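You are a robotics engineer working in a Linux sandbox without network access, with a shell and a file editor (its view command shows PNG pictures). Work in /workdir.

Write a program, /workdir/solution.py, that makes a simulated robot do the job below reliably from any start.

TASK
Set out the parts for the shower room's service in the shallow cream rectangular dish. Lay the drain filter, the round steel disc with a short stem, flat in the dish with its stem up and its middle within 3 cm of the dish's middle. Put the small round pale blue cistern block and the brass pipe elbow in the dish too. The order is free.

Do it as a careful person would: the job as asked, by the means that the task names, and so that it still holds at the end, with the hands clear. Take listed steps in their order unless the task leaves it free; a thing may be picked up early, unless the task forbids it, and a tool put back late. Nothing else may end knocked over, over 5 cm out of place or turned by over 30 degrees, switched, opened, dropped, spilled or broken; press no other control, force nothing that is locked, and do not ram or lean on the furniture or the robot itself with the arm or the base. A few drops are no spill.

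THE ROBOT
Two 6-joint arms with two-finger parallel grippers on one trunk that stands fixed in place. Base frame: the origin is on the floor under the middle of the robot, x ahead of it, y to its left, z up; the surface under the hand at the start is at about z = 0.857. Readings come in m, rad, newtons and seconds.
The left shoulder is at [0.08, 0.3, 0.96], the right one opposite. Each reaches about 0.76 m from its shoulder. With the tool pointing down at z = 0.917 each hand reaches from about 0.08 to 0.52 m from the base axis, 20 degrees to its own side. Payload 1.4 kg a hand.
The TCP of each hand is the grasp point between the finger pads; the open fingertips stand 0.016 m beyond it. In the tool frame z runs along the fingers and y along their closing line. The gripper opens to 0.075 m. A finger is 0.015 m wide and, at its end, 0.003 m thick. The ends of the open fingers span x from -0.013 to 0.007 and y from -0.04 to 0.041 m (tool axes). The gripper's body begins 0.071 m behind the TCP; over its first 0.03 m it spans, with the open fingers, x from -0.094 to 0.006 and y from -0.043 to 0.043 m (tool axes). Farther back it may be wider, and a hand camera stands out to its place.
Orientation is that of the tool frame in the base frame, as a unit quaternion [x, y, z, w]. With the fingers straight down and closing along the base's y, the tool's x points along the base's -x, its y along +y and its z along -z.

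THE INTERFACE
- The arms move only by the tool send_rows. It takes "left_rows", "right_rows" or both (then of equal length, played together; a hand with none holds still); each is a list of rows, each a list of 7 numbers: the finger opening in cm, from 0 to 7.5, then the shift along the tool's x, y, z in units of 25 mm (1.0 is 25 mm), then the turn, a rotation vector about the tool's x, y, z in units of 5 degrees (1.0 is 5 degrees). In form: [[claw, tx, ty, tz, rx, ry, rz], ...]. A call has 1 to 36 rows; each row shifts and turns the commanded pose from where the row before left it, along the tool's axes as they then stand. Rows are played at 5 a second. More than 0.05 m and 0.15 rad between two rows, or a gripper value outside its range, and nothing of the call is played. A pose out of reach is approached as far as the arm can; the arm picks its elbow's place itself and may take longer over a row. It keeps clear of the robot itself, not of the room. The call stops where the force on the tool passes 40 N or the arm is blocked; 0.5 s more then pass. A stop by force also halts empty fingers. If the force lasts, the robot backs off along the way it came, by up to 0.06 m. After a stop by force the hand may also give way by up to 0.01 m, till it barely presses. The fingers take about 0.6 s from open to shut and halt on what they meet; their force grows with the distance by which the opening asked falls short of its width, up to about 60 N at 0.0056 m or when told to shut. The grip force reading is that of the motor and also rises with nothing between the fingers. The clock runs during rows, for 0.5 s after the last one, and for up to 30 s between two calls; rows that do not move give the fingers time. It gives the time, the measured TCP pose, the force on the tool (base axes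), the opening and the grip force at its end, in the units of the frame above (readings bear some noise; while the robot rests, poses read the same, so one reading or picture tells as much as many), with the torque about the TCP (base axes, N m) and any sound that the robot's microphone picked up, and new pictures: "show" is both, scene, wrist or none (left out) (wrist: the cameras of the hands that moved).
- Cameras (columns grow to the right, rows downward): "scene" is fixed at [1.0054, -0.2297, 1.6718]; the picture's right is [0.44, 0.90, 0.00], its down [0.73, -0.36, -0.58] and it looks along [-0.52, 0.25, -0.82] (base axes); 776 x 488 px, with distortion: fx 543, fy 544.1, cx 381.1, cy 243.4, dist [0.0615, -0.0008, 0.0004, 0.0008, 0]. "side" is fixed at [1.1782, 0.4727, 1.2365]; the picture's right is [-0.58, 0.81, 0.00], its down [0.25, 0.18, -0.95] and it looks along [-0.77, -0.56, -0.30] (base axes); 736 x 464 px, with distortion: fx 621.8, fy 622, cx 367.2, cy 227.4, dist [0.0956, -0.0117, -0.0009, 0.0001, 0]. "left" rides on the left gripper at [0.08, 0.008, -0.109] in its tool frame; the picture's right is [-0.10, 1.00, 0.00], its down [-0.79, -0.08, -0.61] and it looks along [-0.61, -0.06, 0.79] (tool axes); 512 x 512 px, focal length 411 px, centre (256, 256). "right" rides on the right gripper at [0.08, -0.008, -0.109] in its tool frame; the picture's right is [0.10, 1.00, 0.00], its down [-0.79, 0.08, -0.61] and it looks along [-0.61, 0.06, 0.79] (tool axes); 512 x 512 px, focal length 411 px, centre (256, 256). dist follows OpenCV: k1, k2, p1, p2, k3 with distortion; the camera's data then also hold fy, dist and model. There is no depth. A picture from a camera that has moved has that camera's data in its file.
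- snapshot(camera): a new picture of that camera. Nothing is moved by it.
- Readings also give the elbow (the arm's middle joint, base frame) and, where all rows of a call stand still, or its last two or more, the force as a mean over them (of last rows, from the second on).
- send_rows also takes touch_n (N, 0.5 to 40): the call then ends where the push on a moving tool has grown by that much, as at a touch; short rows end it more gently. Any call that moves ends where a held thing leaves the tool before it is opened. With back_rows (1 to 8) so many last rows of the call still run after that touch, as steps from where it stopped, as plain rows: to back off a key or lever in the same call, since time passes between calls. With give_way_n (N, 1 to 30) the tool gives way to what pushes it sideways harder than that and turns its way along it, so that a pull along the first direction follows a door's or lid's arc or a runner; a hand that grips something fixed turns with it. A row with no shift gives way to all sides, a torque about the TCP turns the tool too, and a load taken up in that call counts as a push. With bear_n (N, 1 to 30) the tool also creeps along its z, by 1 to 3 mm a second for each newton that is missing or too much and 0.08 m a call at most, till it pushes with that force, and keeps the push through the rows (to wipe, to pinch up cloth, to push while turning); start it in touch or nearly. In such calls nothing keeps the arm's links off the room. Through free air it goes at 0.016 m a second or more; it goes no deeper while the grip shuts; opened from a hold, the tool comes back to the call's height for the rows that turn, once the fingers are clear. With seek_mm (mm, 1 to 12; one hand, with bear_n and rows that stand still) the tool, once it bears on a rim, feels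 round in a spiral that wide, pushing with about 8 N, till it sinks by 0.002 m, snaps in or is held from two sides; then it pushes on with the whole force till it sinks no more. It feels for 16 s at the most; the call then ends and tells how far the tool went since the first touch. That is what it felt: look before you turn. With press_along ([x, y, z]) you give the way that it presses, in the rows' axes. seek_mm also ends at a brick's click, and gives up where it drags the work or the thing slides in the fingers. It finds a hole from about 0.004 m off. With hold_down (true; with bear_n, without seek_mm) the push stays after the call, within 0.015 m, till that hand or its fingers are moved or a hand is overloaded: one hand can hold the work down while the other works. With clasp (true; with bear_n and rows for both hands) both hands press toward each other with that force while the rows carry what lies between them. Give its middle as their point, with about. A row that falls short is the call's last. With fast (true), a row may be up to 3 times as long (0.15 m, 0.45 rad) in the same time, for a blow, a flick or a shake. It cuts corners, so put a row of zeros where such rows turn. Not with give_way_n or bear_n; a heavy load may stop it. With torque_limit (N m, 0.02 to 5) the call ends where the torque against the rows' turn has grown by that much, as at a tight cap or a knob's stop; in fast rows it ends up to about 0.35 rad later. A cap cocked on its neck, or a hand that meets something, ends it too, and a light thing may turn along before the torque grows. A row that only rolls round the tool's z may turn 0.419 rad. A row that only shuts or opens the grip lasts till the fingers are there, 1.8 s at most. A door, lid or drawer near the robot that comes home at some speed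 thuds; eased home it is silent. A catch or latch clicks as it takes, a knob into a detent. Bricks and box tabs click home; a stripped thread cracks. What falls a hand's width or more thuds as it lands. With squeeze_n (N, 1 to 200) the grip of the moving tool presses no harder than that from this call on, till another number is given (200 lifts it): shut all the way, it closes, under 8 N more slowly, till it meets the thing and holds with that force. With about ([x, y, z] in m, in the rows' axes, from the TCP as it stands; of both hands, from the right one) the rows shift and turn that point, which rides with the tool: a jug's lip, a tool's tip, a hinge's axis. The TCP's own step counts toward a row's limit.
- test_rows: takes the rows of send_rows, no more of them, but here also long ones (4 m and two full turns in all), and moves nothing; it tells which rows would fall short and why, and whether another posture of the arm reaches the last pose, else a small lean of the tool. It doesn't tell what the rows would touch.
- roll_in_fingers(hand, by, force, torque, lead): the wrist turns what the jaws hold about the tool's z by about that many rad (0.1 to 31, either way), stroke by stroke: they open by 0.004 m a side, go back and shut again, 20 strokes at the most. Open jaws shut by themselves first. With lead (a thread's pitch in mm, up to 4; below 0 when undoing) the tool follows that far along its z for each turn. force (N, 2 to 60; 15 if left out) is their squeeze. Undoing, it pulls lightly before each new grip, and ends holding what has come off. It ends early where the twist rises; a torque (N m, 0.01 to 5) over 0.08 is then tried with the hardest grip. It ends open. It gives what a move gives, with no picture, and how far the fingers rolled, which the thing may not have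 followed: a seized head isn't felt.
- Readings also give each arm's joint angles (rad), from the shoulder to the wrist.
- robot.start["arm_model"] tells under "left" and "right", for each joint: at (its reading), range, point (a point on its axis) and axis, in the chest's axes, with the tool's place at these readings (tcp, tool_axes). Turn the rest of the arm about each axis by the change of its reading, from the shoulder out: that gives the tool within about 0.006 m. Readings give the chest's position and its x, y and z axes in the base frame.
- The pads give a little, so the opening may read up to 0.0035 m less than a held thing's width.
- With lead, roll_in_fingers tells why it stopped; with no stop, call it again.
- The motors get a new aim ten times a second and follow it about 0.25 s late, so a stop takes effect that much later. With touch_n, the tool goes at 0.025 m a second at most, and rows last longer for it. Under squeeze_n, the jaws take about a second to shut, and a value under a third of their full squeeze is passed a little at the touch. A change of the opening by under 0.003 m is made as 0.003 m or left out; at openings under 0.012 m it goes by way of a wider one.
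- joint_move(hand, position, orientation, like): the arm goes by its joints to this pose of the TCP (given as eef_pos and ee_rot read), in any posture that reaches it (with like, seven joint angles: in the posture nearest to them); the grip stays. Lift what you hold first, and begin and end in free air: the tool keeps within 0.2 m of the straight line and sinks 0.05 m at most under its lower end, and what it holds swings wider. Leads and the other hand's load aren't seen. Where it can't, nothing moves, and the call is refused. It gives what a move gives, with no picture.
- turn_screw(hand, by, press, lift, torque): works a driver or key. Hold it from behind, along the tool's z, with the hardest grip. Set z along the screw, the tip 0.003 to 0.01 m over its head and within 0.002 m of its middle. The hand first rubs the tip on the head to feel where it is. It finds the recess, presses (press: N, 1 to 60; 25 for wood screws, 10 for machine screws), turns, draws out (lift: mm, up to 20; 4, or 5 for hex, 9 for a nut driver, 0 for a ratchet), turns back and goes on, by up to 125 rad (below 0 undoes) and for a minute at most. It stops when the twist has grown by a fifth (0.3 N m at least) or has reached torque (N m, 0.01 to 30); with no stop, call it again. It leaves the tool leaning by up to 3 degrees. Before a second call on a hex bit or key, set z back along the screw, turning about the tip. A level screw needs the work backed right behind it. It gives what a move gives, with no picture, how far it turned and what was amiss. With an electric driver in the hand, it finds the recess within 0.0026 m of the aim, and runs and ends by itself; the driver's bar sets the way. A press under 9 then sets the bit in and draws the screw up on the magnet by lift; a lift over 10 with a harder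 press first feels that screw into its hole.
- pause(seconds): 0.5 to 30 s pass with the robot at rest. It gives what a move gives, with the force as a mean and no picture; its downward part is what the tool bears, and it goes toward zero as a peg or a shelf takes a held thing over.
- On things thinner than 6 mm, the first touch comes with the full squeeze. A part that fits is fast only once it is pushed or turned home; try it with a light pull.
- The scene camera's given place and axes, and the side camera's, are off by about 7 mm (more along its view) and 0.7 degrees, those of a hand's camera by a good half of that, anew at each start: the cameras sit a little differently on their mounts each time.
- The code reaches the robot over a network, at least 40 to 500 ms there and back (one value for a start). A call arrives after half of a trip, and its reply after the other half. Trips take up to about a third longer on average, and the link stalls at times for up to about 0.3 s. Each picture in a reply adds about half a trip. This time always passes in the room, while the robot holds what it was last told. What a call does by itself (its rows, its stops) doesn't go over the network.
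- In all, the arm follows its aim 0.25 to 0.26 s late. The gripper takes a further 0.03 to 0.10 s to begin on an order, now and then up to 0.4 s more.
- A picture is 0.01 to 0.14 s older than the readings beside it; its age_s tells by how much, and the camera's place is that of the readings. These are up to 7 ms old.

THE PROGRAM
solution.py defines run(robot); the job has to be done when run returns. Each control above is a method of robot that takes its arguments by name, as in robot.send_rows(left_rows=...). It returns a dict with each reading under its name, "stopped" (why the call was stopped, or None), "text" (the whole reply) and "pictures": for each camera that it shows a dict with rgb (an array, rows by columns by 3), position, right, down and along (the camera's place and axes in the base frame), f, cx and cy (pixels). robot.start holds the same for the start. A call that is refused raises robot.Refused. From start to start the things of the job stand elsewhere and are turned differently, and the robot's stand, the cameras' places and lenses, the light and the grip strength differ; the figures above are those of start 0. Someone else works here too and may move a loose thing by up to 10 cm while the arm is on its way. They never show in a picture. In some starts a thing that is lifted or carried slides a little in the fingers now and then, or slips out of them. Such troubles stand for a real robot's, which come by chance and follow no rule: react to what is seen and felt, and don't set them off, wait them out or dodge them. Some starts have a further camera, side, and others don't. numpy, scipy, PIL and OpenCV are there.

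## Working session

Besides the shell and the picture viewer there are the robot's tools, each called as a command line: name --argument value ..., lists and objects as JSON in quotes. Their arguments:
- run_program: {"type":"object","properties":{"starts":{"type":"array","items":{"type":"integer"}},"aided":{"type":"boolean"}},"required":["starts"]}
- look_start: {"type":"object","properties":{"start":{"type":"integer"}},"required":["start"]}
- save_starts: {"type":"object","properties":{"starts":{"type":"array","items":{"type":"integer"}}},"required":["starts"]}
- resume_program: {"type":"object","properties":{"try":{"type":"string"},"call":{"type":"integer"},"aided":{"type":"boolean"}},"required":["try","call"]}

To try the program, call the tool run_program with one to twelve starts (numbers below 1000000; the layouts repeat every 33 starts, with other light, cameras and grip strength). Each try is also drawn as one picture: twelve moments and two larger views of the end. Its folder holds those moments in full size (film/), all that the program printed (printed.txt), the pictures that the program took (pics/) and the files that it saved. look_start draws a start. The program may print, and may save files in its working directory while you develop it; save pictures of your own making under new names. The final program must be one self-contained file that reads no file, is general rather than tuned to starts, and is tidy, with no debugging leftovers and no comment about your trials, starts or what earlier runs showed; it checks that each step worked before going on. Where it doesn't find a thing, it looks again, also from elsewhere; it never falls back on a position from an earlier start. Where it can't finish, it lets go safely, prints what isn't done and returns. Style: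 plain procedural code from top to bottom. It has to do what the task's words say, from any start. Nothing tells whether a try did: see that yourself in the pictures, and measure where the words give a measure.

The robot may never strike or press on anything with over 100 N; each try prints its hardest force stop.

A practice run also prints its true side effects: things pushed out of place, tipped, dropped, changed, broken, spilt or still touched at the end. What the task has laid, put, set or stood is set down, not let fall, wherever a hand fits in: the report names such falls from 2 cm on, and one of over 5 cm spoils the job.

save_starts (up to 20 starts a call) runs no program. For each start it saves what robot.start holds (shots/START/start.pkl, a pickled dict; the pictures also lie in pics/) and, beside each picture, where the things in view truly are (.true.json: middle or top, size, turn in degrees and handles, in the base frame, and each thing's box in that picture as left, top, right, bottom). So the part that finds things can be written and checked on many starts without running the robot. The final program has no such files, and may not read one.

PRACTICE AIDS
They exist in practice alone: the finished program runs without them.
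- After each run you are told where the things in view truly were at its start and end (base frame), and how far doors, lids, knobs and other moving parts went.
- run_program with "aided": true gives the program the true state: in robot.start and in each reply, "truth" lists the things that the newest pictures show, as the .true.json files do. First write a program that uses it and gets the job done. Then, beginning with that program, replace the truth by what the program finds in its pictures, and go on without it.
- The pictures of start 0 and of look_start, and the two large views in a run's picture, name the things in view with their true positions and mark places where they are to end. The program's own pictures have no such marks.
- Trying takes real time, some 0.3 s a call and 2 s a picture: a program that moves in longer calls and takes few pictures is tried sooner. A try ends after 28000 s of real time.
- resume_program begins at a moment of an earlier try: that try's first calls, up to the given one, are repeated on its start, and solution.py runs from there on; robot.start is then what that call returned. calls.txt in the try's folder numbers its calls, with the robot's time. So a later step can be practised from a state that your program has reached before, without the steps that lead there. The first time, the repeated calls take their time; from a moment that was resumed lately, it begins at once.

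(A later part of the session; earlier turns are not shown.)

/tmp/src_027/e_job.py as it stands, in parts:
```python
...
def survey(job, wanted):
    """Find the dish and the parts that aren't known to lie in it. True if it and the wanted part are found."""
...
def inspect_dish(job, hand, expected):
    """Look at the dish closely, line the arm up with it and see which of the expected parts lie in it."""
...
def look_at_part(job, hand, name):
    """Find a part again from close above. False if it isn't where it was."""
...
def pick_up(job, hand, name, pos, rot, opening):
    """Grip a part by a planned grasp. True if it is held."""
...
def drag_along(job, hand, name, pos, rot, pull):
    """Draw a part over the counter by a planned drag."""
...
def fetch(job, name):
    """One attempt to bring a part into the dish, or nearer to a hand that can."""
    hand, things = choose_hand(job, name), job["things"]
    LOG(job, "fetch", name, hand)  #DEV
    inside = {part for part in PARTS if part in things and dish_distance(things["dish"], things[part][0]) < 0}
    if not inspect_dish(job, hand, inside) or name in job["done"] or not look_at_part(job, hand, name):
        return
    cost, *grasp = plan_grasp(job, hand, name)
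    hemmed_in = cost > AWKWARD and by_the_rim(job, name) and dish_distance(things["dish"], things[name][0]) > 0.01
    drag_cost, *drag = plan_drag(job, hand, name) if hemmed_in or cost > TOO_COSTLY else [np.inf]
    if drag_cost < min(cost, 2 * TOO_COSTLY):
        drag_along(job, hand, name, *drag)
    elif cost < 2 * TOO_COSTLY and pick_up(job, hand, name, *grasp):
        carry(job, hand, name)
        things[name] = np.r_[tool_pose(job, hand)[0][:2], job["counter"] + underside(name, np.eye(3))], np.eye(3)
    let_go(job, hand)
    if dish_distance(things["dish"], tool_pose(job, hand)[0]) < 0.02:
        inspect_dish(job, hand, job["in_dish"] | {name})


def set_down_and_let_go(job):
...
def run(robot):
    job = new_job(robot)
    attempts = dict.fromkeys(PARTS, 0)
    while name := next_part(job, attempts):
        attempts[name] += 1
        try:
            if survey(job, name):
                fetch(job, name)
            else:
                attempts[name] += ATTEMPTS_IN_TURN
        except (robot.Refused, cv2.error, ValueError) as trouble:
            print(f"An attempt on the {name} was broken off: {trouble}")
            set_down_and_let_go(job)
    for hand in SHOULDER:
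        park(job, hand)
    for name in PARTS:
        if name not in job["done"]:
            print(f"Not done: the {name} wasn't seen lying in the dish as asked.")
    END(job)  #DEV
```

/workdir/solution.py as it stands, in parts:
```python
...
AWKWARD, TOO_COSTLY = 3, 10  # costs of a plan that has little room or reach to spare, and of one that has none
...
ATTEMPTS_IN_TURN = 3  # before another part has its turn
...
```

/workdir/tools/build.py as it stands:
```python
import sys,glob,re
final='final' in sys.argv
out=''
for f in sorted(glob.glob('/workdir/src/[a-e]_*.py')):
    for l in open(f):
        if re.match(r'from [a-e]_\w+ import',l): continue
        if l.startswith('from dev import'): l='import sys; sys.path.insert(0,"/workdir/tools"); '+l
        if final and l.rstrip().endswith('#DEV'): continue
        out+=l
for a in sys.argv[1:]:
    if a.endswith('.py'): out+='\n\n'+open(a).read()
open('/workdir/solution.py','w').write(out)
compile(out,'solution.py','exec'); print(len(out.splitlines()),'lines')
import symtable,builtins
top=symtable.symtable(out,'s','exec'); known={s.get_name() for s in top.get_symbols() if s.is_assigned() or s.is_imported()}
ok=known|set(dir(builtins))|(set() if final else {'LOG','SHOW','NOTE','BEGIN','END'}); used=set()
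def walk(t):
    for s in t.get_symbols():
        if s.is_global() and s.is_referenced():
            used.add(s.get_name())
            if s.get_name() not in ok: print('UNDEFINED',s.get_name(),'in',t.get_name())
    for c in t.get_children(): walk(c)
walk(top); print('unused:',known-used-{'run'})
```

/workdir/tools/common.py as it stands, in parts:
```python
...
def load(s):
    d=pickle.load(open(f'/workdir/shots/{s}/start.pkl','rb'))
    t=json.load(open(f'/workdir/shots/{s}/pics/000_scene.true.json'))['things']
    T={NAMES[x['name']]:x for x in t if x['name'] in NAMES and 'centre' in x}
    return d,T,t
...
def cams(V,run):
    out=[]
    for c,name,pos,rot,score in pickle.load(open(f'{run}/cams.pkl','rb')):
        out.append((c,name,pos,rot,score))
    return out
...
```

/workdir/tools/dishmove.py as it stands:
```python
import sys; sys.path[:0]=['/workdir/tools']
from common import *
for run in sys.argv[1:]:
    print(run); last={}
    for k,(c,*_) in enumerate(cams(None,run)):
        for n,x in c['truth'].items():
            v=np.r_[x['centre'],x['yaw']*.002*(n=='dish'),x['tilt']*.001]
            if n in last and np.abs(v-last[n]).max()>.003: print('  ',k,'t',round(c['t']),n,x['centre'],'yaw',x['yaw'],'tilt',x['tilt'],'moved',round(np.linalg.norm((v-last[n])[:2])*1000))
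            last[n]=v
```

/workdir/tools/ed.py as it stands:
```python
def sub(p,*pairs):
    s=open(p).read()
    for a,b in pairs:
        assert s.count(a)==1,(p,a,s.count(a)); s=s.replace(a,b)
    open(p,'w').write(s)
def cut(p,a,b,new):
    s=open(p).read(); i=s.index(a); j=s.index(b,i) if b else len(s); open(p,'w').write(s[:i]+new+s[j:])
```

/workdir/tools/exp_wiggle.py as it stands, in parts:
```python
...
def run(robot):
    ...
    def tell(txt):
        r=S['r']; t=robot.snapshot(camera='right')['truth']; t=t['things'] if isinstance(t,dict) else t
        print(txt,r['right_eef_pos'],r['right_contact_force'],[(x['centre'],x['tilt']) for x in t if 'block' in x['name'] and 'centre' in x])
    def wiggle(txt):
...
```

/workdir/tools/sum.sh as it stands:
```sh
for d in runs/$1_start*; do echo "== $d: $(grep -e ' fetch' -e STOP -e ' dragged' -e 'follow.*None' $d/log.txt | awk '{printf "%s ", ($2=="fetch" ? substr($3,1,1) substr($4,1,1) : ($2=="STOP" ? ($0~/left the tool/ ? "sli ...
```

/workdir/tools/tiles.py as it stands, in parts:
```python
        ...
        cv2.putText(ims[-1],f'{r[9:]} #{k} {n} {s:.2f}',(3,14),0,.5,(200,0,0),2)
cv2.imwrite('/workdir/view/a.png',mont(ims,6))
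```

```bash
cd /workdir && sh tools/sum.sh 029; python3 tools/dishmove.py runs/029_start18; grep -e block -e STOP runs/029_start18/log.txt | grep -v -e release | cut -c1-170 | head -40; ls -d runs/*_start18 runs/*_start51 runs/*_start84 runs/*_start117
```

```text
== runs/029_start112: fl er br 
201 TRUTH OK filter 3,1 h4 tilt0 | elbow -74,16 h2 tilt0 | block 71,17 h4 tilt0 201 END {'filter', 'block', 'elbow'} 
== runs/029_start114: fl er br 
182 TRUTH OK filter -2,2 h4 tilt0 | elbow 65,31 h2 tilt0 | block -80,22 h4 tilt0 182 END {'block', 'filter', 'elbow'} 
== runs/029_start115: fl er br 
206 TRUTH OK filter 6,-1 h4 tilt0 | elbow -68,23 h2 tilt0 | block -68,-37 h4 tilt0 206 END {'block', 'filter', 'elbow'} 
== runs/029_start116: fl er br 
178 TRUTH OK filter 6,7 h4 tilt0 | elbow 69,-30 h3 tilt0 | block 73,35 h4 tilt0 178 END {'filter', 'elbow', 'block'} 
== runs/029_start117: fl er br dragged br dragged br 
293 TRUTH OK filter -3,1 h4 tilt0 | elbow -72,27 h2 tilt0 | block -76,-33 h4 tilt0 293 END {'filter', 'elbow', 'block'} 
== runs/029_start118: fl follow fl slip fl slip el slip el bl fl 
312 TRUTH OK filter 3,-0 h4 tilt0 | elbow 69,-17 h2 tilt0 | block -62,27 h4 tilt0 312 END {'block', 'elbow', 'filter'} 
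== runs/029_start119: fl er br 
254 TRUTH OK filter -4,3 h4 tilt0 | elbow 71,-16 h2 tilt0 | block 53,37 h4 tilt0 254 END {'elbow', 'filter', 'block'} 
== runs/029_start120: fl er br 
166 TRUTH OK filter 5,7 h4 tilt0 | elbow -66,-2 h3 tilt0 | block 69,-7 h4 tilt0 166 END {'filter', 'block', 'elbow'} 
== runs/029_start121: fl er br 
194 TRUTH OK filter 2,0 h4 tilt0 | elbow 77,-31 h3 tilt0 | block 68,38 h4 tilt0 194 END {'block', 'elbow', 'filter'} 
== runs/029_start137: fl er slip er br 
217 TRUTH OK filter 3,5 h4 tilt0 | elbow -69,-17 h3 tilt0 | block 69,-21 h4 tilt0 217 END {'filter', 'block', 'elbow'} 
== runs/029_start18: fl er slip er br follow br br br br br br br br br br br 
463 TRUTH FAIL filter -2,2 h4 tilt0 | elbow -73,27 h3 tilt0 | block 267,-8 h0 tilt0 463 END {'filter', 'elbow'} 
== runs/029_start99: fl slip fl er br 
220 TRUTH OK filter -2,3 h4 tilt0 | elbow -80,-26 h2 tilt0 | block -74,36 h4 tilt0 220 END {'block', 'filter', 'elbow'} 
runs/029_start18
   6 t 57 filter [0.601, 0.064, 0.879] yaw -166.0 tilt 0 moved 223
   15 t 113 elbow [0.596, -0.125, 0.871] yaw 177.0 tilt 0 moved 20
   21 t 164 elbow [0.535, 0.1, 0.875] yaw -164.0 tilt 0 moved 233
   29 t 200 block [0.865, 0.012, 0.872] yaw 19.0 tilt 0 moved 87
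7   see 2 block [ 0.806 -0.021  0.875] 0.86
62   see 9 block [ 0.806 -0.022  0.875] 0.86
107 STOP stopped in row 2 (right hand): the held thing left the tool; the commanded pose is now the measured one clock: 106.6 left_eef_pos: [0.305, 0.2952, 1.033] left_ee
113   see 16 block [ 0.806 -0.022  0.875] 0.86
174   see 24 block [ 0.806 -0.022  0.875] 0.86
174  grasp left block cost 290.2 az -8.0 tilt 58.0 hi 0.006 sh 0.006 open 0.068 grip 8 spare -0.082
174  grasp right block cost 172.9 az 0.0 tilt 58.0 hi 0.006 sh 0.006 open 0.068 grip 9 spare -0.053
174 fetch block right
191   see 28 block [ 0.818 -0.025  0.876] 0.7
191  grasp right block cost 204.9 az 0.0 tilt 58.0 hi 0.006 sh 0.006 open 0.068 grip 9 spare -0.062
191  drag right block cost 11.4 [ 16.  76. -60.] across 0.0 pull [-0.052 -0.03  -0.   ] spare 0.003 body 0.008 dist 0.806
200   see 29 block [ 0.826 -0.012  0.902] 0.0
200  follow block [ 8.5 12.6 25.2] None
208   see 30 block [0.882 0.018 0.875] 0.86
208  grasp left block cost 544.3 az 0.0 tilt 58.0 hi 0.006 sh 0.006 open 0.068 grip 9 spare -0.136
208  grasp right block cost 524.5 az 0.0 tilt 58.0 hi 0.006 sh 0.006 open 0.068 grip 9 spare -0.137
208 fetch block right
224   see 34 block [0.89  0.017 0.88 ] 0.65
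224  grasp right block cost 571.5 az 0.0 tilt 58.0 hi 0.006 sh 0.006 open 0.068 grip 9 spare -0.146
224  drag right block cost 238.8 [-16.  76.  90.] across -0.4 pull [-0.06  -0.001 -0.   ] spare -0.069 body 0.002 dist 0.889
231   see 35 block [0.882 0.018 0.875] 0.86
231  grasp left block cost 544.6 az 0.0 tilt 58.0 hi 0.006 sh 0.006 open 0.068 grip 9 spare -0.136
231  grasp right block cost 531.3 az 0.0 tilt 58.0 hi 0.006 sh 0.006 open 0.068 grip 9 spare -0.138
231 fetch block right
247   see 39 block [0.895 0.019 0.877] 0.68
247  grasp right block cost 576.6 az 0.0 tilt 58.0 hi 0.006 sh 0.006 open 0.068 grip 9 spare -0.147
247  drag right block cost 254.5 [-16.  76.  90.] across -0.4 pull [-0.06  -0.001 -0.   ] spare -0.073 body 0.002 dist 0.894
254   see 40 block [0.882 0.018 0.875] 0.85
254  grasp left block cost 544.5 az 0.0 tilt 58.0 hi 0.006 sh 0.006 open 0.068 grip 9 spare -0.136
254  grasp right block cost 512.2 az 0.0 tilt 58.0 hi 0.006 sh 0.006 open 0.068 grip 9 spare -0.134
254 fetch block right
270   see 44 block [0.89  0.019 0.88 ] 0.67
270  grasp right block cost 554.1 az 0.0 tilt 58.0 hi 0.006 sh 0.006 open 0.068 grip 9 spare -0.143
270  drag right block cost 232.6 [-16.  74.  90.] across -0.4 pull [-0.06  -0.001 -0.   ] spare -0.07 body 0.005 dist 0.889
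277   see 45 block [0.882 0.018 0.875] 0.85
277  grasp left block cost 545.0 az 0.0 tilt 58.0 hi 0.006 sh 0.006 open 0.068 grip 9 spare -0.136
277  grasp right block cost 515.0 az 0.0 tilt 58.0 hi 0.006 sh 0.006 open 0.068 grip 9 spare -0.135
277 fetch block right
293   see 49 block [0.897 0.02  0.877] 0.68
293  grasp right block cost 589.5 az 0.0 tilt 58.0 hi 0.006 sh 0.006 open 0.068 grip 9 spare -0.15
runs/009_start18
runs/010_start18
runs/011_start18
runs/012_start18
runs/013_start18
runs/014_start18
runs/027_start117
runs/029_start117
runs/029_start18ls: cannot access 'runs/*_start51': No such file or directory
ls: cannot access 'runs/*_start84': No such file or directory
```

View /workdir/runs/029_start18/film.png

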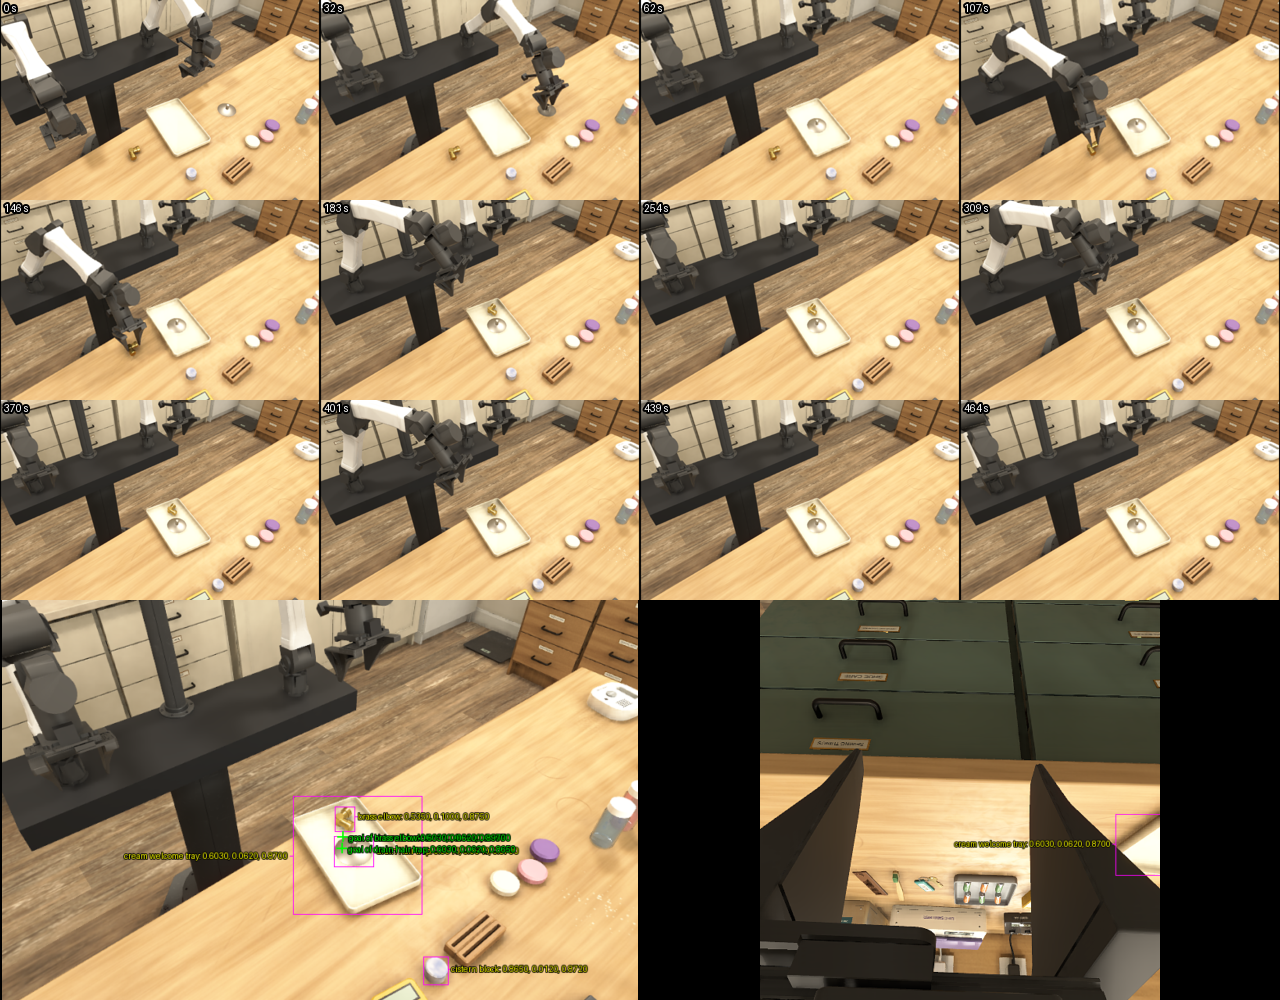

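```bash
cd /workdir && awk '$1>=174 && $1<=208' runs/029_start18/log.txt | cut -c1-170; grep -n -e ' 1[89][0-9]\.' -e ' 20[0-9]\.' runs/029_start18/calls.txt; python3 - <<'E'
import pickle,numpy as np
M=pickle.load(open('/workdir/runs/029_start18/moves.pkl','rb'))
for a,r in M:
    if 180<r['clock']<210: print(r['clock'],r['right_eef_pos'],r['right_opening'],r['right_contact_force'],r['text'][-150:].replace('\n',' '))
import sys; sys.path.insert(0,'/workdir/tools')
from common import *
C=cams(None,'/workdir/runs/029_start18')
ims=[cv2.imdecode(C[k][0]['png'],-1)[::-1,::-1,2::-1] for k in (28,29)]
cv2.imwrite('/workdir/view/a.png',np.hstack(ims))
E
for r in 009 010 011 012 013 014; do python3 tools/dishmove.py runs/${r}_start18 2>&1 | grep -e runs -e block| head -5; done
```

```text
174   see 24 block [ 0.806 -0.022  0.875] 0.86
174  grasp left block cost 290.2 az -8.0 tilt 58.0 hi 0.006 sh 0.006 open 0.068 grip 8 spare -0.082
174  release left block cost 0.4 spot [-0.066 -0.018  0.004] swing -30.0 nod -3.0 spare 0.025
174  grasp right block cost 172.9 az 0.0 tilt 58.0 hi 0.006 sh 0.006 open 0.068 grip 9 spare -0.053
174  release right block cost 0.4 spot [-0.066  0.027  0.004] swing 10.0 nod -3.0 spare 0.019
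174 fetch block right
183  dishcheck [1. 1. 0.] 0.85 0.85
183   see 25 dish [0.625 0.072 0.862] 0.69
183  dish right shift [27.9 -0.  -0.2] twist [-0.7  0.7  0.5]
183   see 26 elbow [0.556 0.1   0.88 ] 0.71
183   see 27 filter [0.628 0.074 0.865] 0.59
183  lies filter [ 2.5 -1.8  4.6] tilt 0.2
183  lies elbow [ 72.5 -24.   14.8] tilt 0.1
191   see 28 block [ 0.818 -0.025  0.876] 0.7
191  grasp right block cost 204.9 az 0.0 tilt 58.0 hi 0.006 sh 0.006 open 0.068 grip 9 spare -0.062
191  drag right block cost 11.4 [ 16.  76. -60.] across 0.0 pull [-0.052 -0.03  -0.   ] spare 0.003 body 0.008 dist 0.806
200    move right [ 0.788 -0.043  0.938] [-0.4  1.1  1.4] [0. 0. 0.]
200   see 29 block [ 0.826 -0.012  0.902] 0.0
200  follow block [ 8.5 12.6 25.2] None
208   see 30 block [0.882 0.018 0.875] 0.86
208  grasp left block cost 544.3 az 0.0 tilt 58.0 hi 0.006 sh 0.006 open 0.068 grip 9 spare -0.136
208  release left block cost 0.4 spot [-0.072 -0.018  0.004] swing -30.0 nod -3.0 spare 0.02
208  grasp right block cost 524.5 az 0.0 tilt 58.0 hi 0.006 sh 0.006 open 0.068 grip 9 spare -0.137
208  release right block cost 0.4 spot [-0.066  0.027  0.004] swing 10.0 nod -3.0 spare 0.02
208 fetch block right
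77:77 182.6 s send_rows
78:78 182.8 s snapshot
79:79 183.4 s snapshot
80:80 191.1 s send_rows
81:81 191.3 s snapshot
82:82 200.2 s send_rows
83:83 200.4 s snapshot
84:84 201.8 s send_rows
85:85 203.3 s send_rows
86:86 208.2 s send_rows
87:87 208.5 s snapshot
182.6 [0.4571, -0.0175, 1.0078] 0.075 [-6.4, -4.9, -3.8] ow a turn about the tool's z of: [2.094, -2.094] chest position: [0.0001, 0.0, 0.9601] chest axes: [[1.0, 0.0, 0.0], [0.0, 1.0, 0.0], [0.0, 0.0, 1.0]]
191.1 [0.6318, -0.0652, 0.9533] 0.075 [1.0, 0.9, 0.8] ow a turn about the tool's z of: [2.094, -2.094] chest position: [0.0001, 0.0, 0.9601] chest axes: [[1.0, 0.0, 0.0], [0.0, 1.0, 0.0], [0.0, 0.0, 1.0]]
200.2 [0.7593, -0.0414, 0.9397] 0.0 [-16.6, -5.6, 0.9] ow a turn about the tool's z of: [1.047, -0.873] chest position: [0.0001, 0.0, 0.9601] chest axes: [[1.0, 0.0, 0.0], [0.0, 1.0, 0.0], [0.0, 0.0, 1.0]]
201.8 [0.7576, -0.0404, 0.9418] 0.0 [0.3, -0.2, -5.4] ow a turn about the tool's z of: [0.873, -0.873] chest position: [0.0001, 0.0, 0.9601] chest axes: [[1.0, 0.0, 0.0], [0.0, 1.0, 0.0], [0.0, 0.0, 1.0]]
203.3 [0.759, -0.0407, 0.948] 0.0141 [0.9, 1.0, -2.2] ow a turn about the tool's z of: [0.873, -0.873] chest position: [0.0001, 0.0, 0.9601] chest axes: [[1.0, 0.0, 0.0], [0.0, 1.0, 0.0], [0.0, 0.0, 1.0]]
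208.2 [0.3023, -0.2999, 1.0353] 0.0745 [2.3, 0.3, 2.6] ow a turn about the tool's z of: [2.094, -2.269] chest position: [0.0001, 0.0, 0.9601] chest axes: [[1.0, 0.0, 0.0], [0.0, 1.0, 0.0], [0.0, 0.0, 1.0]]
runs/009_start18
runs/010_start18
runs/011_start18
   25 t 140 block [0.742, -0.047, 0.872] yaw -8.0 tilt 0 moved 49
   32 t 177 block [0.696, -0.072, 0.872] yaw -18.0 tilt 0 moved 52
   39 t 212 block [0.692, -0.071, 0.872] yaw -11.0 tilt 0 moved 4
   53 t 251 block [0.685, -0.074, 0.872] yaw -20.0 tilt 0 moved 8
runs/012_start18
FileNotFoundError: [Errno 2] No such file or directory: 'runs/012_start18/cams.pkl'
runs/013_start18
FileNotFoundError: [Errno 2] No such file or directory: 'runs/013_start18/cams.pkl'
runs/014_start18
   51 t 280 block [0.741, -0.047, 0.872] yaw -6.0 tilt 0 moved 50
   57 t 318 block [0.695, -0.072, 0.872] yaw -14.0 tilt 0 moved 52
   63 t 368 block [0.527, 0.05, 0.876] yaw 2.0 tilt 0 moved 208
   209 t 723 block [0.528, 0.059, 0.876] yaw 3.0 tilt 0 moved 10
```

View /workdir/view/a.png

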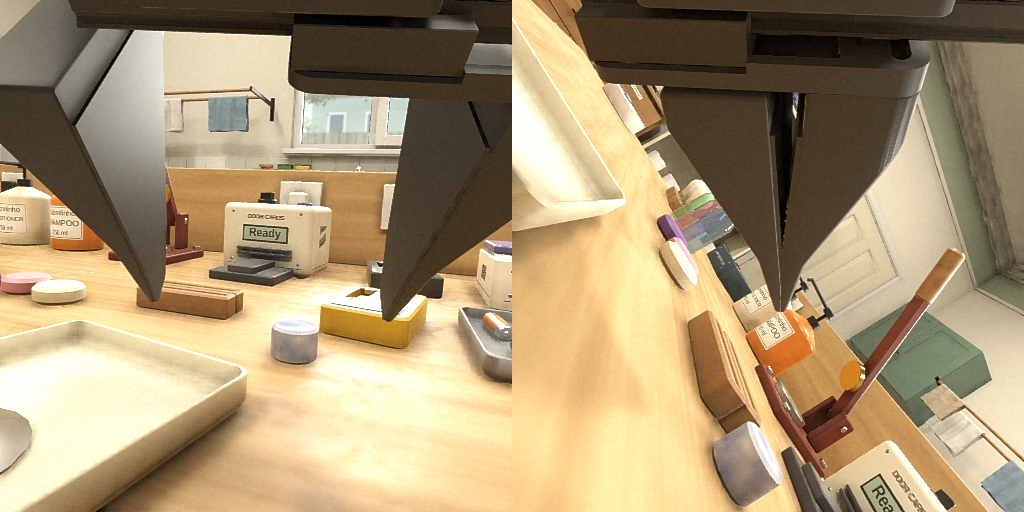

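```bash
cd /workdir && python3 - <<'E'
import sys; sys.path.insert(0,'tools')
from ed import *
sub('src/e_job.py',
('''    """One attempt to bring a part into the dish, or nearer to a hand that can."""
''','''    """One attempt to bring a part into the dish, or nearer to a hand that can. False if there is no way to it."""
'''),
('''or not look_at_part(job, hand, name):
        return
''','''or not look_at_part(job, hand, name):
        return True
'''),
('''    if drag_cost < min(cost, 2 * TOO_COSTLY):
        drag_along(job, hand, name, *drag)
    elif cost < 2 * TOO_COSTLY and pick_up(job, hand, name, *grasp):
''','''    if min(cost, drag_cost) > 2 * TOO_COSTLY:
        return False
    if drag_cost < cost:
        drag_along(job, hand, name, *drag)
    elif pick_up(job, hand, name, *grasp):
'''),
('''        inspect_dish(job, hand, job["in_dish"] | {name})
''','''        inspect_dish(job, hand, job["in_dish"] | {name})
    return True
'''),
('''            if survey(job, name):
                fetch(job, name)
            else:
                attempts[name] += ATTEMPTS_IN_TURN
''','''            if not (survey(job, name) and fetch(job, name)):
                attempts[name] += ATTEMPTS_IN_TURN - 1
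'''))
E
python3 tools/build.py final; awk 'length>120{print FILENAME": "FNR": "length}' solution.py; grep -n -i -e DEV -e 'open(' -e truth -e 'import' solution.py; python3 -m pyflakes solution.py 2>&1 | head; tail -95 solution.py
```

```text
1348 lines
unused: set()
9:import cv2
10:import numpy as np
11:from scipy.spatial.transform import Rotation
python3.13: No module named pyflakes
        touch_down(job, hand, start, axes)


def choose_hand(job, name):
    """The hand that can best take a part and, if it can, also bring it into the dish."""
    costs = {}
    for hand in SHOULDER:
        cost, pos, rot, opening = plan_grasp(job, hand, name)
        held = held_pose(job, name, pos, rot)
        release = plan_release(job, hand, name, rot, held, opening - 0.03, *spots_in_dish(job, name))
        costs[hand] = cost + min(release[0], TOO_COSTLY)
    return min(costs, key=costs.get)


def fetch(job, name):
    """One attempt to bring a part into the dish, or nearer to a hand that can. False if there is no way to it."""
    hand, things = choose_hand(job, name), job["things"]
    inside = {part for part in PARTS if part in things and dish_distance(things["dish"], things[part][0]) < 0}
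    if not inspect_dish(job, hand, inside) or name in job["done"] or not look_at_part(job, hand, name):
        return True
    cost, *grasp = plan_grasp(job, hand, name)
    hemmed_in = cost > AWKWARD and by_the_rim(job, name) and dish_distance(things["dish"], things[name][0]) > 0.01
    drag_cost, *drag = plan_drag(job, hand, name) if hemmed_in or cost > TOO_COSTLY else [np.inf]
    if min(cost, drag_cost) > 2 * TOO_COSTLY:
        return False
    if drag_cost < cost:
        drag_along(job, hand, name, *drag)
    elif pick_up(job, hand, name, *grasp):
        carry(job, hand, name)
        things[name] = np.r_[tool_pose(job, hand)[0][:2], job["counter"] + underside(name, np.eye(3))], np.eye(3)
    let_go(job, hand)
    if dish_distance(things["dish"], tool_pose(job, hand)[0]) < 0.02:
        inspect_dish(job, hand, job["in_dish"] | {name})
    return True


def set_down_and_let_go(job):
    for hand in SHOULDER:
        if job[hand]["opening"] == 0:
            touch_down(job, hand, *tool_pose(job, hand))
        let_go(job, hand)


# ---------------------------------------------------------------- the job

def new_job(robot):
    job = {
        "robot": robot,
        "now": robot.start,  # the latest readings
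        "counter": NOMINAL_COUNTER,
        "things": {},  # poses, by name
        "in_dish": set(),  # the parts last seen in the dish
        "done": set(),  # those of them that lie as asked
        "ruled_out": {name: [] for name in PARTS},  # circles in which a close look didn't find the part
    }
    for hand in SHOULDER:
        pos, rot = read_pose(job, hand)
        cam = camera_of(robot.start["pictures"][hand])
        job[hand] = {
            "aim": (pos, rot),  # the commanded pose
            "opening": WIDE_OPEN,
            "bias": np.zeros(3),  # added to the aim for what the tool falls short
            "shift": np.zeros(3),  # with twist, the error of the pose readings
            "twist": np.eye(3),
            "home": heading(pos - SHOULDER[hand]),
            "camera_box": ((cam["pos"] - pos) @ rot, rot.T @ cam["rot"]),  # the camera's stated pose on the tool
            "mount": (-1, None, None),  # the score and pose of its best measurement
        }
        measure_mount(job, hand, cam)
    return job


def next_part(job, attempts):
    """The part to fetch next, or None. One in the filter's way comes first; a stubborn one lets the others by."""
    waiting = [name for name in PARTS if name not in job["done"] and attempts[name] < MOST_ATTEMPTS]
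    in_the_way = job["in_dish"] - {"filter"}
    return min(waiting, key=lambda name: (attempts[name] // ATTEMPTS_IN_TURN, name not in in_the_way), default=None)


def run(robot):
    job = new_job(robot)
    attempts = dict.fromkeys(PARTS, 0)
    while name := next_part(job, attempts):
        attempts[name] += 1
        try:
            if not (survey(job, name) and fetch(job, name)):
                attempts[name] += ATTEMPTS_IN_TURN - 1
        except (robot.Refused, cv2.error, ValueError) as trouble:
            print(f"An attempt on the {name} was broken off: {trouble}")
            set_down_and_let_go(job)
    for hand in SHOULDER:
        park(job, hand)
    for name in PARTS:
        if name not in job["done"]:
            print(f"Not done: the {name} wasn't seen lying in the dish as asked.")
```

run_program --starts '[23,24,25,26,27,28,29,30,31,32]'

```text
start 23: the program ran to its end; ended at 245 s after 113 calls; force stops 0; side effects: none; picture: runs/030_start23/film.png
truly, at the start (base frame, m): drain hair trap middle [0.646, 0.324, 0.871], turned -172.0 degrees; cream welcome tray top [0.614, -0.057, 0.861], turned -97.0 degrees; cistern block middle [0.768, -0.186, 0.868], turned -178.0 degrees; cream welcome tray middle [0.614, -0.057, 0.866], turned -97.0 degrees; brass elbow middle [0.659, -0.307, 0.867], turned -142.0 degrees; sewing things drawer middle [0.68, -0.541, 0.681], slid to 0.0 (shut 0.0, open 0.304); plain soap round middle [0.825, 0.269, 0.865], turned 89.0 degrees; rechargeable cell middle [0.828, -0.302, 0.867], turned -93.0 degrees; rechargeable cell middle [0.828, -0.27, 0.867], turned -92.0 degrees; spare soaps drawer middle [0.689, 0.041, 0.681], slid to 0.0 (shut 0.0, open 0.304)
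truly, at the end (base frame, m): drain hair trap middle [0.612, -0.054, 0.875], turned 159.0 degrees; cream welcome tray top [0.614, -0.057, 0.861], turned -97.0 degrees; cistern block middle [0.635, 0.016, 0.872], turned -167.0 degrees; cream welcome tray middle [0.614, -0.057, 0.866], turned -97.0 degrees; brass elbow middle [0.581, -0.124, 0.871], turned 165.0 degrees
truly, parts that move: sewing things drawer slides from 0 (shut) to 304 (open) mm: 0 at the start, 0 to 0 on the way, 0 at the end; spare soaps drawer slides from 0 (shut) to 304 (open) mm: 0 at the start, 0 to 0 on the way, 0 at the end; cell test key slides from 0 (shut) to 3 (open) mm: -0 at the start, -0 to -0 on the way, -0 at the end

start 24: the program ran to its end; ended at 216 s after 95 calls; force stops 0; side effects: none; picture: runs/030_start24/film.png
truly, at the start (base frame, m): drain hair trap middle [0.693, 0.226, 0.879], turned 155.0 degrees; cream welcome tray top [0.59, -0.079, 0.868], turned 59.0 degrees; cistern block middle [0.78, -0.186, 0.876], turned 26.0 degrees; cream welcome tray middle [0.59, -0.079, 0.874], turned 59.0 degrees; brass elbow middle [0.626, -0.288, 0.875], turned -143.0 degrees; spare cells drawer middle [0.618, 0.532, 0.688], slid to 0.0 (shut 0.0, open 0.304); plain soap round middle [0.788, 0.196, 0.873], turned 96.0 degrees; travel bottle middle [0.818, 0.381, 0.912], turned 96.0 degrees; travel bottle middle [0.826, 0.311, 0.912], turned 96.0 degrees; spare soaps drawer middle [0.679, -0.046, 0.688], slid to 0.0 (shut 0.0, open 0.304); travel bottle cap middle [0.818, 0.381, 0.957], turned 96.0 degrees; travel bottle cap middle [0.826, 0.311, 0.957], turned 96.0 degrees; travel bottle middle [0.811, 0.45, 0.912], turned 96.0 degrees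; travel bottle cap middle [0.811, 0.45, 0.957], turned 96.0 degrees; plain soap round middle [0.809, 0.138, 0.873], turned 96.0 degrees
truly, at the end (base frame, m): drain hair trap middle [0.597, -0.073, 0.883], turned 128.0 degrees; cream welcome tray top [0.59, -0.079, 0.868], turned 59.0 degrees; cistern block middle [0.596, 0.001, 0.88], turned 28.0 degrees; cream welcome tray middle [0.59, -0.079, 0.874], turned 59.0 degrees; brass elbow middle [0.568, -0.188, 0.882], turned 159.0 degrees
truly, parts that move: spare cells drawer slides from 0 (shut) to 304 (open) mm: 0 at the start, 0 to 0 on the way, 0 at the end; spare soaps drawer slides from 0 (shut) to 304 (open) mm: 0 at the start, 0 to 0 on the way, 0 at the end; cell test key slides from 0 (shut) to 3 (open) mm: -0 at the start, -0 to -0 on the way, -0 at the end; door keys drawer slides from 0 (shut) to 304 (open) mm: 0 at the start, 0 to 0 on the way, 0 at the end

start 25: the program ran to its end; ended at 232 s after 103 calls; force stops 0; side effects: none; picture: runs/030_start25/film.png
truly, at the start (base frame, m): drain hair trap middle [0.657, 0.315, 0.867], turned 8.0 degrees; cream welcome tray top [0.635, 0.03, 0.856], turned -164.0 degrees; cistern block middle [0.735, -0.154, 0.864], turned -56.0 degrees; cream welcome tray middle [0.635, 0.03, 0.862], turned -164.0 degrees; brass elbow middle [0.661, -0.285, 0.863], turned -5.0 degrees; plain soap round middle [0.767, 0.32, 0.861], turned 94.0 degrees; plain soap round middle [0.786, 0.261, 0.861], turned 94.0 degrees; plain soap round middle [0.775, 0.2, 0.861], turned 94.0 degrees; spare soaps drawer middle [0.649, 0.081, 0.676], slid to 0.0 (shut 0.0, open 0.304); sewing things drawer middle [0.688, -0.499, 0.676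], slid to 0.0 (shut 0.0, open 0.304); rechargeable cell middle [0.818, -0.285, 0.862], turned -90.0 degrees; rechargeable cell middle [0.816, -0.248, 0.862], turned -88.0 degrees; rechargeable cell middle [0.813, -0.217, 0.862], turned -87.0 degrees; travel bottle middle [0.809, 0.433, 0.9], turned 94.0 degrees; travel bottle cap middle [0.809, 0.433, 0.945], turned 94.0 degrees
truly, at the end (base frame, m): drain hair trap middle [0.638, 0.025, 0.871], turned -22.0 degrees; cream welcome tray top [0.635, 0.03, 0.856], turned -164.0 degrees; cistern block middle [0.57, -0.027, 0.868], turned 5.0 degrees; cream welcome tray middle [0.635, 0.03, 0.862], turned -164.0 degrees; brass elbow middle [0.561, 0.022, 0.867], turned 27.0 degrees
truly, parts that move: spare soaps drawer slides from 0 (shut) to 304 (open) mm: 0 at the start, 0 to 0 on the way, 0 at the end; sewing things drawer slides from 0 (shut) to 304 (open) mm: 0 at the start, 0 to 0 on the way, 0 at the end; cell test key slides from 0 (shut) to 3 (open) mm: -0 at the start, -0 to -0 on the way, -0 at the end

start 26: the program ran to its end; ended at 185 s after 86 calls; force stops 0; side effects: none; picture: runs/030_start26/film.png
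truly, at the start (base frame, m): drain hair trap middle [0.182, 0.583, 0.875], turned 176.0 degrees; cream welcome tray top [0.402, 0.524, 0.865], turned -45.0 degrees; cistern block middle [0.574, 0.455, 0.872], turned -42.0 degrees; cream welcome tray middle [0.402, 0.524, 0.87], turned -45.0 degrees; brass elbow middle [0.608, 0.189, 0.871], turned 169.0 degrees; rechargeable cell middle [0.739, 0.404, 0.871], turned -45.0 degrees; card stand middle [0.551, 0.625, 0.871], turned 136.0 degrees; rechargeable cell middle [0.762, 0.382, 0.871], turned -46.0 degrees; cell tester middle [0.702, 0.522, 0.873], turned -55.0 degrees; plain soap round middle [0.431, 0.687, 0.869], turned 136.0 degrees; cell test key middle [0.723, 0.517, 0.889], slid to -0.0 (shut 0.0, open 0.003); rechargeable cell middle [0.788, 0.356, 0.871], turned -48.0 degrees; cell tray middle [0.789, 0.41, 0.869], turned -44.0 degrees; rechargeable cell middle [0.79, 0.463, 0.871], turned -40.0 degrees; door keys drawer middle [0.417, 0.515, 0.512], slid to 0.0 (shut 0.0, open 0.304); plain soap round middle [0.398, 0.74, 0.869], turned 136.0 degrees
truly, at the end (base frame, m): drain hair trap middle [0.411, 0.522, 0.879], turned 144.0 degrees; cream welcome tray top [0.402, 0.524, 0.865], turned -45.0 degrees; cistern block middle [0.472, 0.474, 0.882], turned 44.0 degrees; cream welcome tray middle [0.402, 0.524, 0.87], turned -45.0 degrees; brass elbow middle [0.347, 0.55, 0.875], turned -120.0 degrees; card stand middle [0.551, 0.625, 0.871], turned 136.0 degrees; plain soap round middle [0.431, 0.687, 0.869], turned 136.0 degrees
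truly, parts that move: cell test key slides from 0 (shut) to 3 (open) mm: -0 at the start, -0 to -0 on the way, -0 at the end; door keys drawer slides from 0 (shut) to 304 (open) mm: 0 at the start, 0 to 0 on the way, 0 at the end; sewing things drawer slides from 0 (shut) to 304 (open) mm: 0 at the start, 0 to 0 on the way, 0 at the end

start 27: the simulator could not run this start; take another

start 28: the program ran to its end; ended at 212 s after 92 calls; force stops 0; side effects: none; picture: runs/030_start28/film.png
truly, at the start (base frame, m): drain hair trap middle [0.535, 0.283, 0.878], turned 59.0 degrees; cream welcome tray top [0.666, 0.073, 0.867], turned 93.0 degrees; cistern block middle [0.708, -0.083, 0.875], turned 131.0 degrees; cream welcome tray middle [0.666, 0.073, 0.873], turned 93.0 degrees; brass elbow middle [0.542, -0.034, 0.874], turned 113.0 degrees; spare cells drawer middle [0.617, 0.673, 0.687], slid to 0.0 (shut 0.0, open 0.304); sewing things drawer middle [0.668, -0.49, 0.687], slid to 0.0 (shut 0.0, open 0.304); rechargeable cell middle [0.803, -0.279, 0.874], turned -91.0 degrees; rechargeable cell middle [0.801, -0.242, 0.874], turned -89.0 degrees; rechargeable cell middle [0.8, -0.21, 0.874], turned -89.0 degrees; wind-up torch middle [0.627, -0.671, 0.885], turned -67.0 degrees; flat key middle [0.831, -0.358, 0.866], turned 113.0 degrees; cell tray middle [0.84, -0.24, 0.872], turned -87.0 degrees
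truly, at the end (base frame, m): drain hair trap middle [0.668, 0.082, 0.882], turned 37.0 degrees; cream welcome tray top [0.666, 0.074, 0.867], turned 92.0 degrees; cistern block middle [0.625, 0.029, 0.879], turned 112.0 degrees; cream welcome tray middle [0.666, 0.074, 0.873], turned 92.0 degrees; brass elbow middle [0.669, 0.008, 0.878], turned 143.0 degrees
truly, parts that move: spare cells drawer slides from 0 (shut) to 304 (open) mm: 0 at the start, 0 to 0 on the way, 0 at the end; sewing things drawer slides from 0 (shut) to 304 (open) mm: 0 at the start, 0 to 0 on the way, 0 at the end; spare soaps drawer slides from 0 (shut) to 304 (open) mm: 0 at the start, 0 to 0 on the way, 0 at the end; cell test key slides from 0 (shut) to 3 (open) mm: -0 at the start, -0 to -0 on the way, -0 at the end; door keys drawer slides from 0 (shut) to 304 (open) mm: 0 at the start, 0 to 0 on the way, 0 at the end

start 29: the program ran to its end; ended at 192 s after 82 calls; force stops 0; side effects: none; picture: runs/030_start29/film.png
truly, at the start (base frame, m): drain hair trap middle [0.223, 0.668, 0.868], turned 168.0 degrees; cream welcome tray top [0.379, 0.554, 0.858], turned -111.0 degrees; cistern block middle [0.558, 0.516, 0.865], turned -38.0 degrees; cream welcome tray middle [0.379, 0.554, 0.863], turned -111.0 degrees; brass elbow middle [0.512, 0.357, 0.864], turned 57.0 degrees; rechargeable cell middle [0.682, 0.521, 0.864], turned -41.0 degrees; rechargeable cell middle [0.706, 0.501, 0.864], turned -41.0 degrees; spare soaps drawer middle [0.352, 0.606, 0.678], slid to 0.0 (shut 0.0, open 0.304); rechargeable cell middle [0.735, 0.477, 0.864], turned -43.0 degrees; cell tray middle [0.731, 0.531, 0.862], turned -40.0 degrees; cell tester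 middle [0.636, 0.635, 0.866], turned -51.0 degrees; cell test key middle [0.657, 0.632, 0.882], slid to -0.0 (shut 0.0, open 0.003); card stand middle [0.477, 0.726, 0.864], turned 140.0 degrees; rechargeable cell middle [0.728, 0.583, 0.864], turned -36.0 degrees; rechargeable cell middle [0.757, 0.56, 0.864], turned -37.0 degrees; flat key middle [0.812, 0.445, 0.857], turned 160.0 degrees
truly, at the end (base frame, m): drain hair trap middle [0.381, 0.553, 0.872], turned 141.0 degrees; cream welcome tray top [0.379, 0.554, 0.858], turned -111.0 degrees; cistern block middle [0.337, 0.493, 0.869], turned -17.0 degrees; cream welcome tray middle [0.379, 0.554, 0.863], turned -111.0 degrees; brass elbow middle [0.433, 0.613, 0.868], turned 117.0 degrees; rechargeable cell middle [0.682, 0.521, 0.864], turned -41.0 degrees
truly, parts that move: spare soaps drawer slides from 0 (shut) to 304 (open) mm: 0 at the start, 0 to 0 on the way, 0 at the end; cell test key slides from 0 (shut) to 3 (open) mm: -0 at the start, -0 to -0 on the way, -0 at the end

start 30: the program ran to its end; ended at 176 s after 83 calls; force stops 0; side effects: none; picture: runs/030_start30/film.png
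truly, at the start (base frame, m): drain hair trap middle [0.586, -0.133, 0.884], turned 118.0 degrees; cream welcome tray top [0.578, -0.378, 0.873], turned 51.0 degrees; cistern block middle [0.476, -0.583, 0.881], turned -45.0 degrees; cream welcome tray middle [0.578, -0.378, 0.879], turned 51.0 degrees; brass elbow middle [0.386, -0.595, 0.88], turned -35.0 degrees; spare soaps drawer middle [0.573, -0.348, 0.693], slid to 0.0 (shut 0.0, open 0.304); rechargeable cell middle [0.493, -0.679, 0.88], turned -130.0 degrees; card stand middle [0.695, -0.471, 0.88], turned 51.0 degrees; rechargeable cell middle [0.473, -0.704, 0.88], turned -131.0 degrees; plain soap round middle [0.745, -0.345, 0.878], turned 51.0 degrees; cell tester middle [0.607, -0.631, 0.882], turned -140.0 degrees
truly, at the end (base frame, m): drain hair trap middle [0.582, -0.376, 0.888], turned 92.0 degrees; cream welcome tray top [0.578, -0.378, 0.873], turned 51.0 degrees; cistern block middle [0.652, -0.349, 0.885], turned -17.0 degrees; cream welcome tray middle [0.578, -0.378, 0.879], turned 51.0 degrees; brass elbow middle [0.527, -0.419, 0.884], turned 14.0 degrees; spare soaps drawer middle [0.573, -0.348, 0.693], slid to 0.0 (shut 0.0, open 0.304); card stand middle [0.695, -0.471, 0.88], turned 51.0 degrees
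truly, parts that move: spare soaps drawer slides from 0 (shut) to 304 (open) mm: 0 at the start, 0 to 0 on the way, 0 at the end; cell test key slides from 0 (shut) to 3 (open) mm: -0 at the start, -0 to -0 on the way, -0 at the end; door keys drawer slides from 0 (shut) to 304 (open) mm: 0 at the start, 0 to 0 on the way, 0 at the end

start 31: the program ran to its end; ended at 185 s after 91 calls; force stops 0; side effects: none; picture: runs/030_start31/film.png
truly, at the start (base frame, m): drain hair trap middle [0.248, 0.699, 0.873], turned 141.0 degrees; cream welcome tray top [0.308, 0.518, 0.863], turned -112.0 degrees; cistern block middle [0.593, 0.499, 0.87], turned -61.0 degrees; cream welcome tray middle [0.308, 0.518, 0.868], turned -112.0 degrees; brass elbow middle [0.416, 0.34, 0.869], turned 24.0 degrees; plain soap round middle [0.295, 0.798, 0.867], turned 141.0 degrees; plain soap round middle [0.351, 0.772, 0.867], turned 141.0 degrees; travel bottle middle [0.241, 0.906, 0.907], turned 141.0 degrees; plain soap round middle [0.388, 0.722, 0.867], turned 141.0 degrees; travel bottle cap middle [0.241, 0.906, 0.951], turned 141.0 degrees; travel bottle middle [0.187, 0.95, 0.907], turned 141.0 degrees; travel bottle cap middle [0.187, 0.95, 0.951], turned 141.0 degrees; travel bottle middle [0.133, 0.995, 0.907], turned 141.0 degrees; travel bottle cap middle [0.133, 0.995, 0.951], turned 141.0 degrees; card stand middle [0.514, 0.671, 0.869], turned 141.0 degrees; light bulb middle [0.054, 1.072, 0.906], turned 141.0 degrees
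truly, at the end (base frame, m): drain hair trap middle [0.306, 0.52, 0.877], turned 117.0 degrees; cream welcome tray top [0.308, 0.518, 0.863], turned -112.0 degrees; cistern block middle [0.264, 0.459, 0.874], turned -51.0 degrees; cream welcome tray middle [0.308, 0.518, 0.868], turned -112.0 degrees; brass elbow middle [0.353, 0.579, 0.873], turned 57.0 degrees; plain soap round middle [0.295, 0.798, 0.867], turned 141.0 degrees; plain soap round middle [0.351, 0.772, 0.867], turned 141.0 degrees; travel bottle cap middle [0.241, 0.906, 0.951], turned 141.0 degrees; plain soap round middle [0.388, 0.722, 0.867], turned 141.0 degrees; travel bottle middle [0.241, 0.906, 0.907], turned 141.0 degrees; travel bottle cap middle [0.187, 0.95, 0.951], turned 141.0 degrees; travel bottle middle [0.187, 0.95, 0.907], turned 141.0 degrees; travel bottle cap middle [0.133, 0.995, 0.951], turned 141.0 degrees
truly, parts that move: cell test key slides from 0 (shut) to 3 (open) mm: -0 at the start, -0 to -0 on the way, -0 at the end; spare soaps drawer slides from 0 (shut) to 304 (open) mm: 0 at the start, 0 to 0 on the way, 0 at the end

start 32: the program ran to its end; ended at 264 s after 127 calls; force stops 0; side effects: none; picture: runs/030_start32/film.png
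truly, at the start (base frame, m): drain hair trap middle [0.706, -0.294, 0.871], turned -179.0 degrees; cream welcome tray top [0.471, -0.45, 0.86], turned -99.0 degrees; cistern block middle [0.393, -0.705, 0.868], turned 171.0 degrees; cream welcome tray middle [0.471, -0.45, 0.866], turned -99.0 degrees; brass elbow middle [0.303, -0.655, 0.867], turned -39.0 degrees; spare soaps drawer middle [0.502, -0.48, 0.68], slid to 0.0 (shut 0.0, open 0.304); plain soap round middle [0.672, -0.51, 0.865], turned 40.0 degrees; card stand middle [0.598, -0.624, 0.867], turned 40.0 degrees
truly, at the end (base frame, m): drain hair trap middle [0.472, -0.456, 0.875], turned 158.0 degrees; cream welcome tray top [0.471, -0.45, 0.86], turned -99.0 degrees; cistern block middle [0.484, -0.532, 0.872], turned -166.0 degrees; cream welcome tray middle [0.471, -0.45, 0.866], turned -99.0 degrees; brass elbow middle [0.456, -0.387, 0.871], turned -38.0 degrees; spare soaps drawer middle [0.502, -0.48, 0.68], slid to 0.0 (shut 0.0, open 0.304); plain soap round middle [0.672, -0.51, 0.865], turned 40.0 degrees
truly, parts that move: spare soaps drawer slides from 0 (shut) to 304 (open) mm: 0 at the start, 0 to 0 on the way, 0 at the end; cell test key slides from 0 (shut) to 3 (open) mm: -0 at the start, -0 to -0 on the way, -0 at the end; door keys drawer slides from 0 (shut) to 304 (open) mm: 0 at the start, 0 to 0 on the way, 0 at the end
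```

```bash
cd /workdir && cp solution.py tools/final_030.txt && python3 - <<'E'
import numpy as np
D={23:([.614,-.057,.861],-97,[.612,-.054,.875],[.635,.016,.872],[.581,-.124,.871]),
24:([.59,-.079,.868],59,[.597,-.073,.883],[.596,.001,.88],[.568,-.188,.882]),
25:([.635,.03,.856],-164,[.638,.025,.871],[.57,-.027,.868],[.561,.022,.867]),
26:([.402,.524,.865],-45,[.411,.522,.879],[.472,.474,.882],[.347,.55,.875]),
28:([.666,.074,.867],92,[.668,.082,.882],[.625,.029,.879],[.669,.008,.878]),
29:([.379,.554,.858],-111,[.381,.553,.872],[.337,.493,.869],[.433,.613,.868]),
30:([.578,-.378,.873],51,[.582,-.376,.888],[.652,-.349,.885],[.527,-.419,.884]),
31:([.308,.518,.863],-112,[.306,.52,.877],[.264,.459,.874],[.353,.579,.873]),
32:([.471,-.45,.86],-99,[.472,-.456,.875],[.484,-.532,.872],[.456,-.387,.871])}
for s,(c,y,*P) in D.items():
    a=np.radians(y);R=np.array([[np.cos(a),-np.sin(a),0],[np.sin(a),np.cos(a),0],[0,0,1]])
    q=[((np.array(p)-c)@R*1000).round() for p in P]; print(s,'filter off',round(np.hypot(*q[0][:2])),*q)
E
for s in 24 26; do cat runs/030_start$s/printed.txt; ls runs/030_start$s/pics | grep png | tr '\n' ' '; echo; done; grep -v -e 'send_rows$' -e 'snapshot$' runs/030_start*/calls.txt | cut -c1-200
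```

```text
23 filter off 4 [-3. -2. 14.] [-75.  12.  11.] [ 71. -25.  10.]
24 filter off 9 [ 9. -3. 15.] [72. 36. 12.] [-105.  -37.   14.]
25 filter off 6 [-2.  6. 15.] [78. 37. 12.] [ 73. -13.  11.]
26 filter off 9 [ 8.  5. 14.] [85. 14. 17.] [-57. -21.  10.]
28 filter off 8 [ 8. -2. 15.] [-44.  43.  12.] [-66.  -1.  11.]
29 filter off 2 [ 0.  2. 14.] [ 72. -17.  11.] [-74.  29.  10.]
30 filter off 4 [ 4. -2. 15.] [ 69. -39.  12.] [-64.  14.  11.]
31 filter off 3 [-1. -3. 14.] [ 71. -19.  11.] [-73.  19.  10.]
32 filter off 6 [ 6.  2. 15.] [79. 26. 12.] [-60. -25.  11.]
000_left.png 000_right.png 000_scene.png 000_side.png 006_scene.png 009_left.png 010_scene.png 012_left.png 015_left.png 025_scene.png 033_left.png 034_scene.png 037_scene.png 040_right.png 041_scene.png 043_right.png 046_right.png 059_right.png 060_scene.png 063_scene.png 066_right.png 067_scene.png 070_right.png 073_right.png 087_scene.png 089_right.png 090_scene.png 093_right.png 095_right.png 104_scene.png 114_right.png 115_scene.png 
000_left.png 000_right.png 000_scene.png 000_side.png 006_scene.png 009_left.png 010_scene.png 012_left.png 015_left.png 024_scene.png 033_left.png 034_scene.png 036_scene.png 039_left.png 040_scene.png 043_left.png 045_left.png 056_scene.png 065_left.png 066_scene.png 069_scene.png 072_left.png 073_scene.png 076_left.png 078_left.png 082_scene.png 085_left.png 086_scene.png 088_left.png 091_left.png 103_left.png 104_scene.png 
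```

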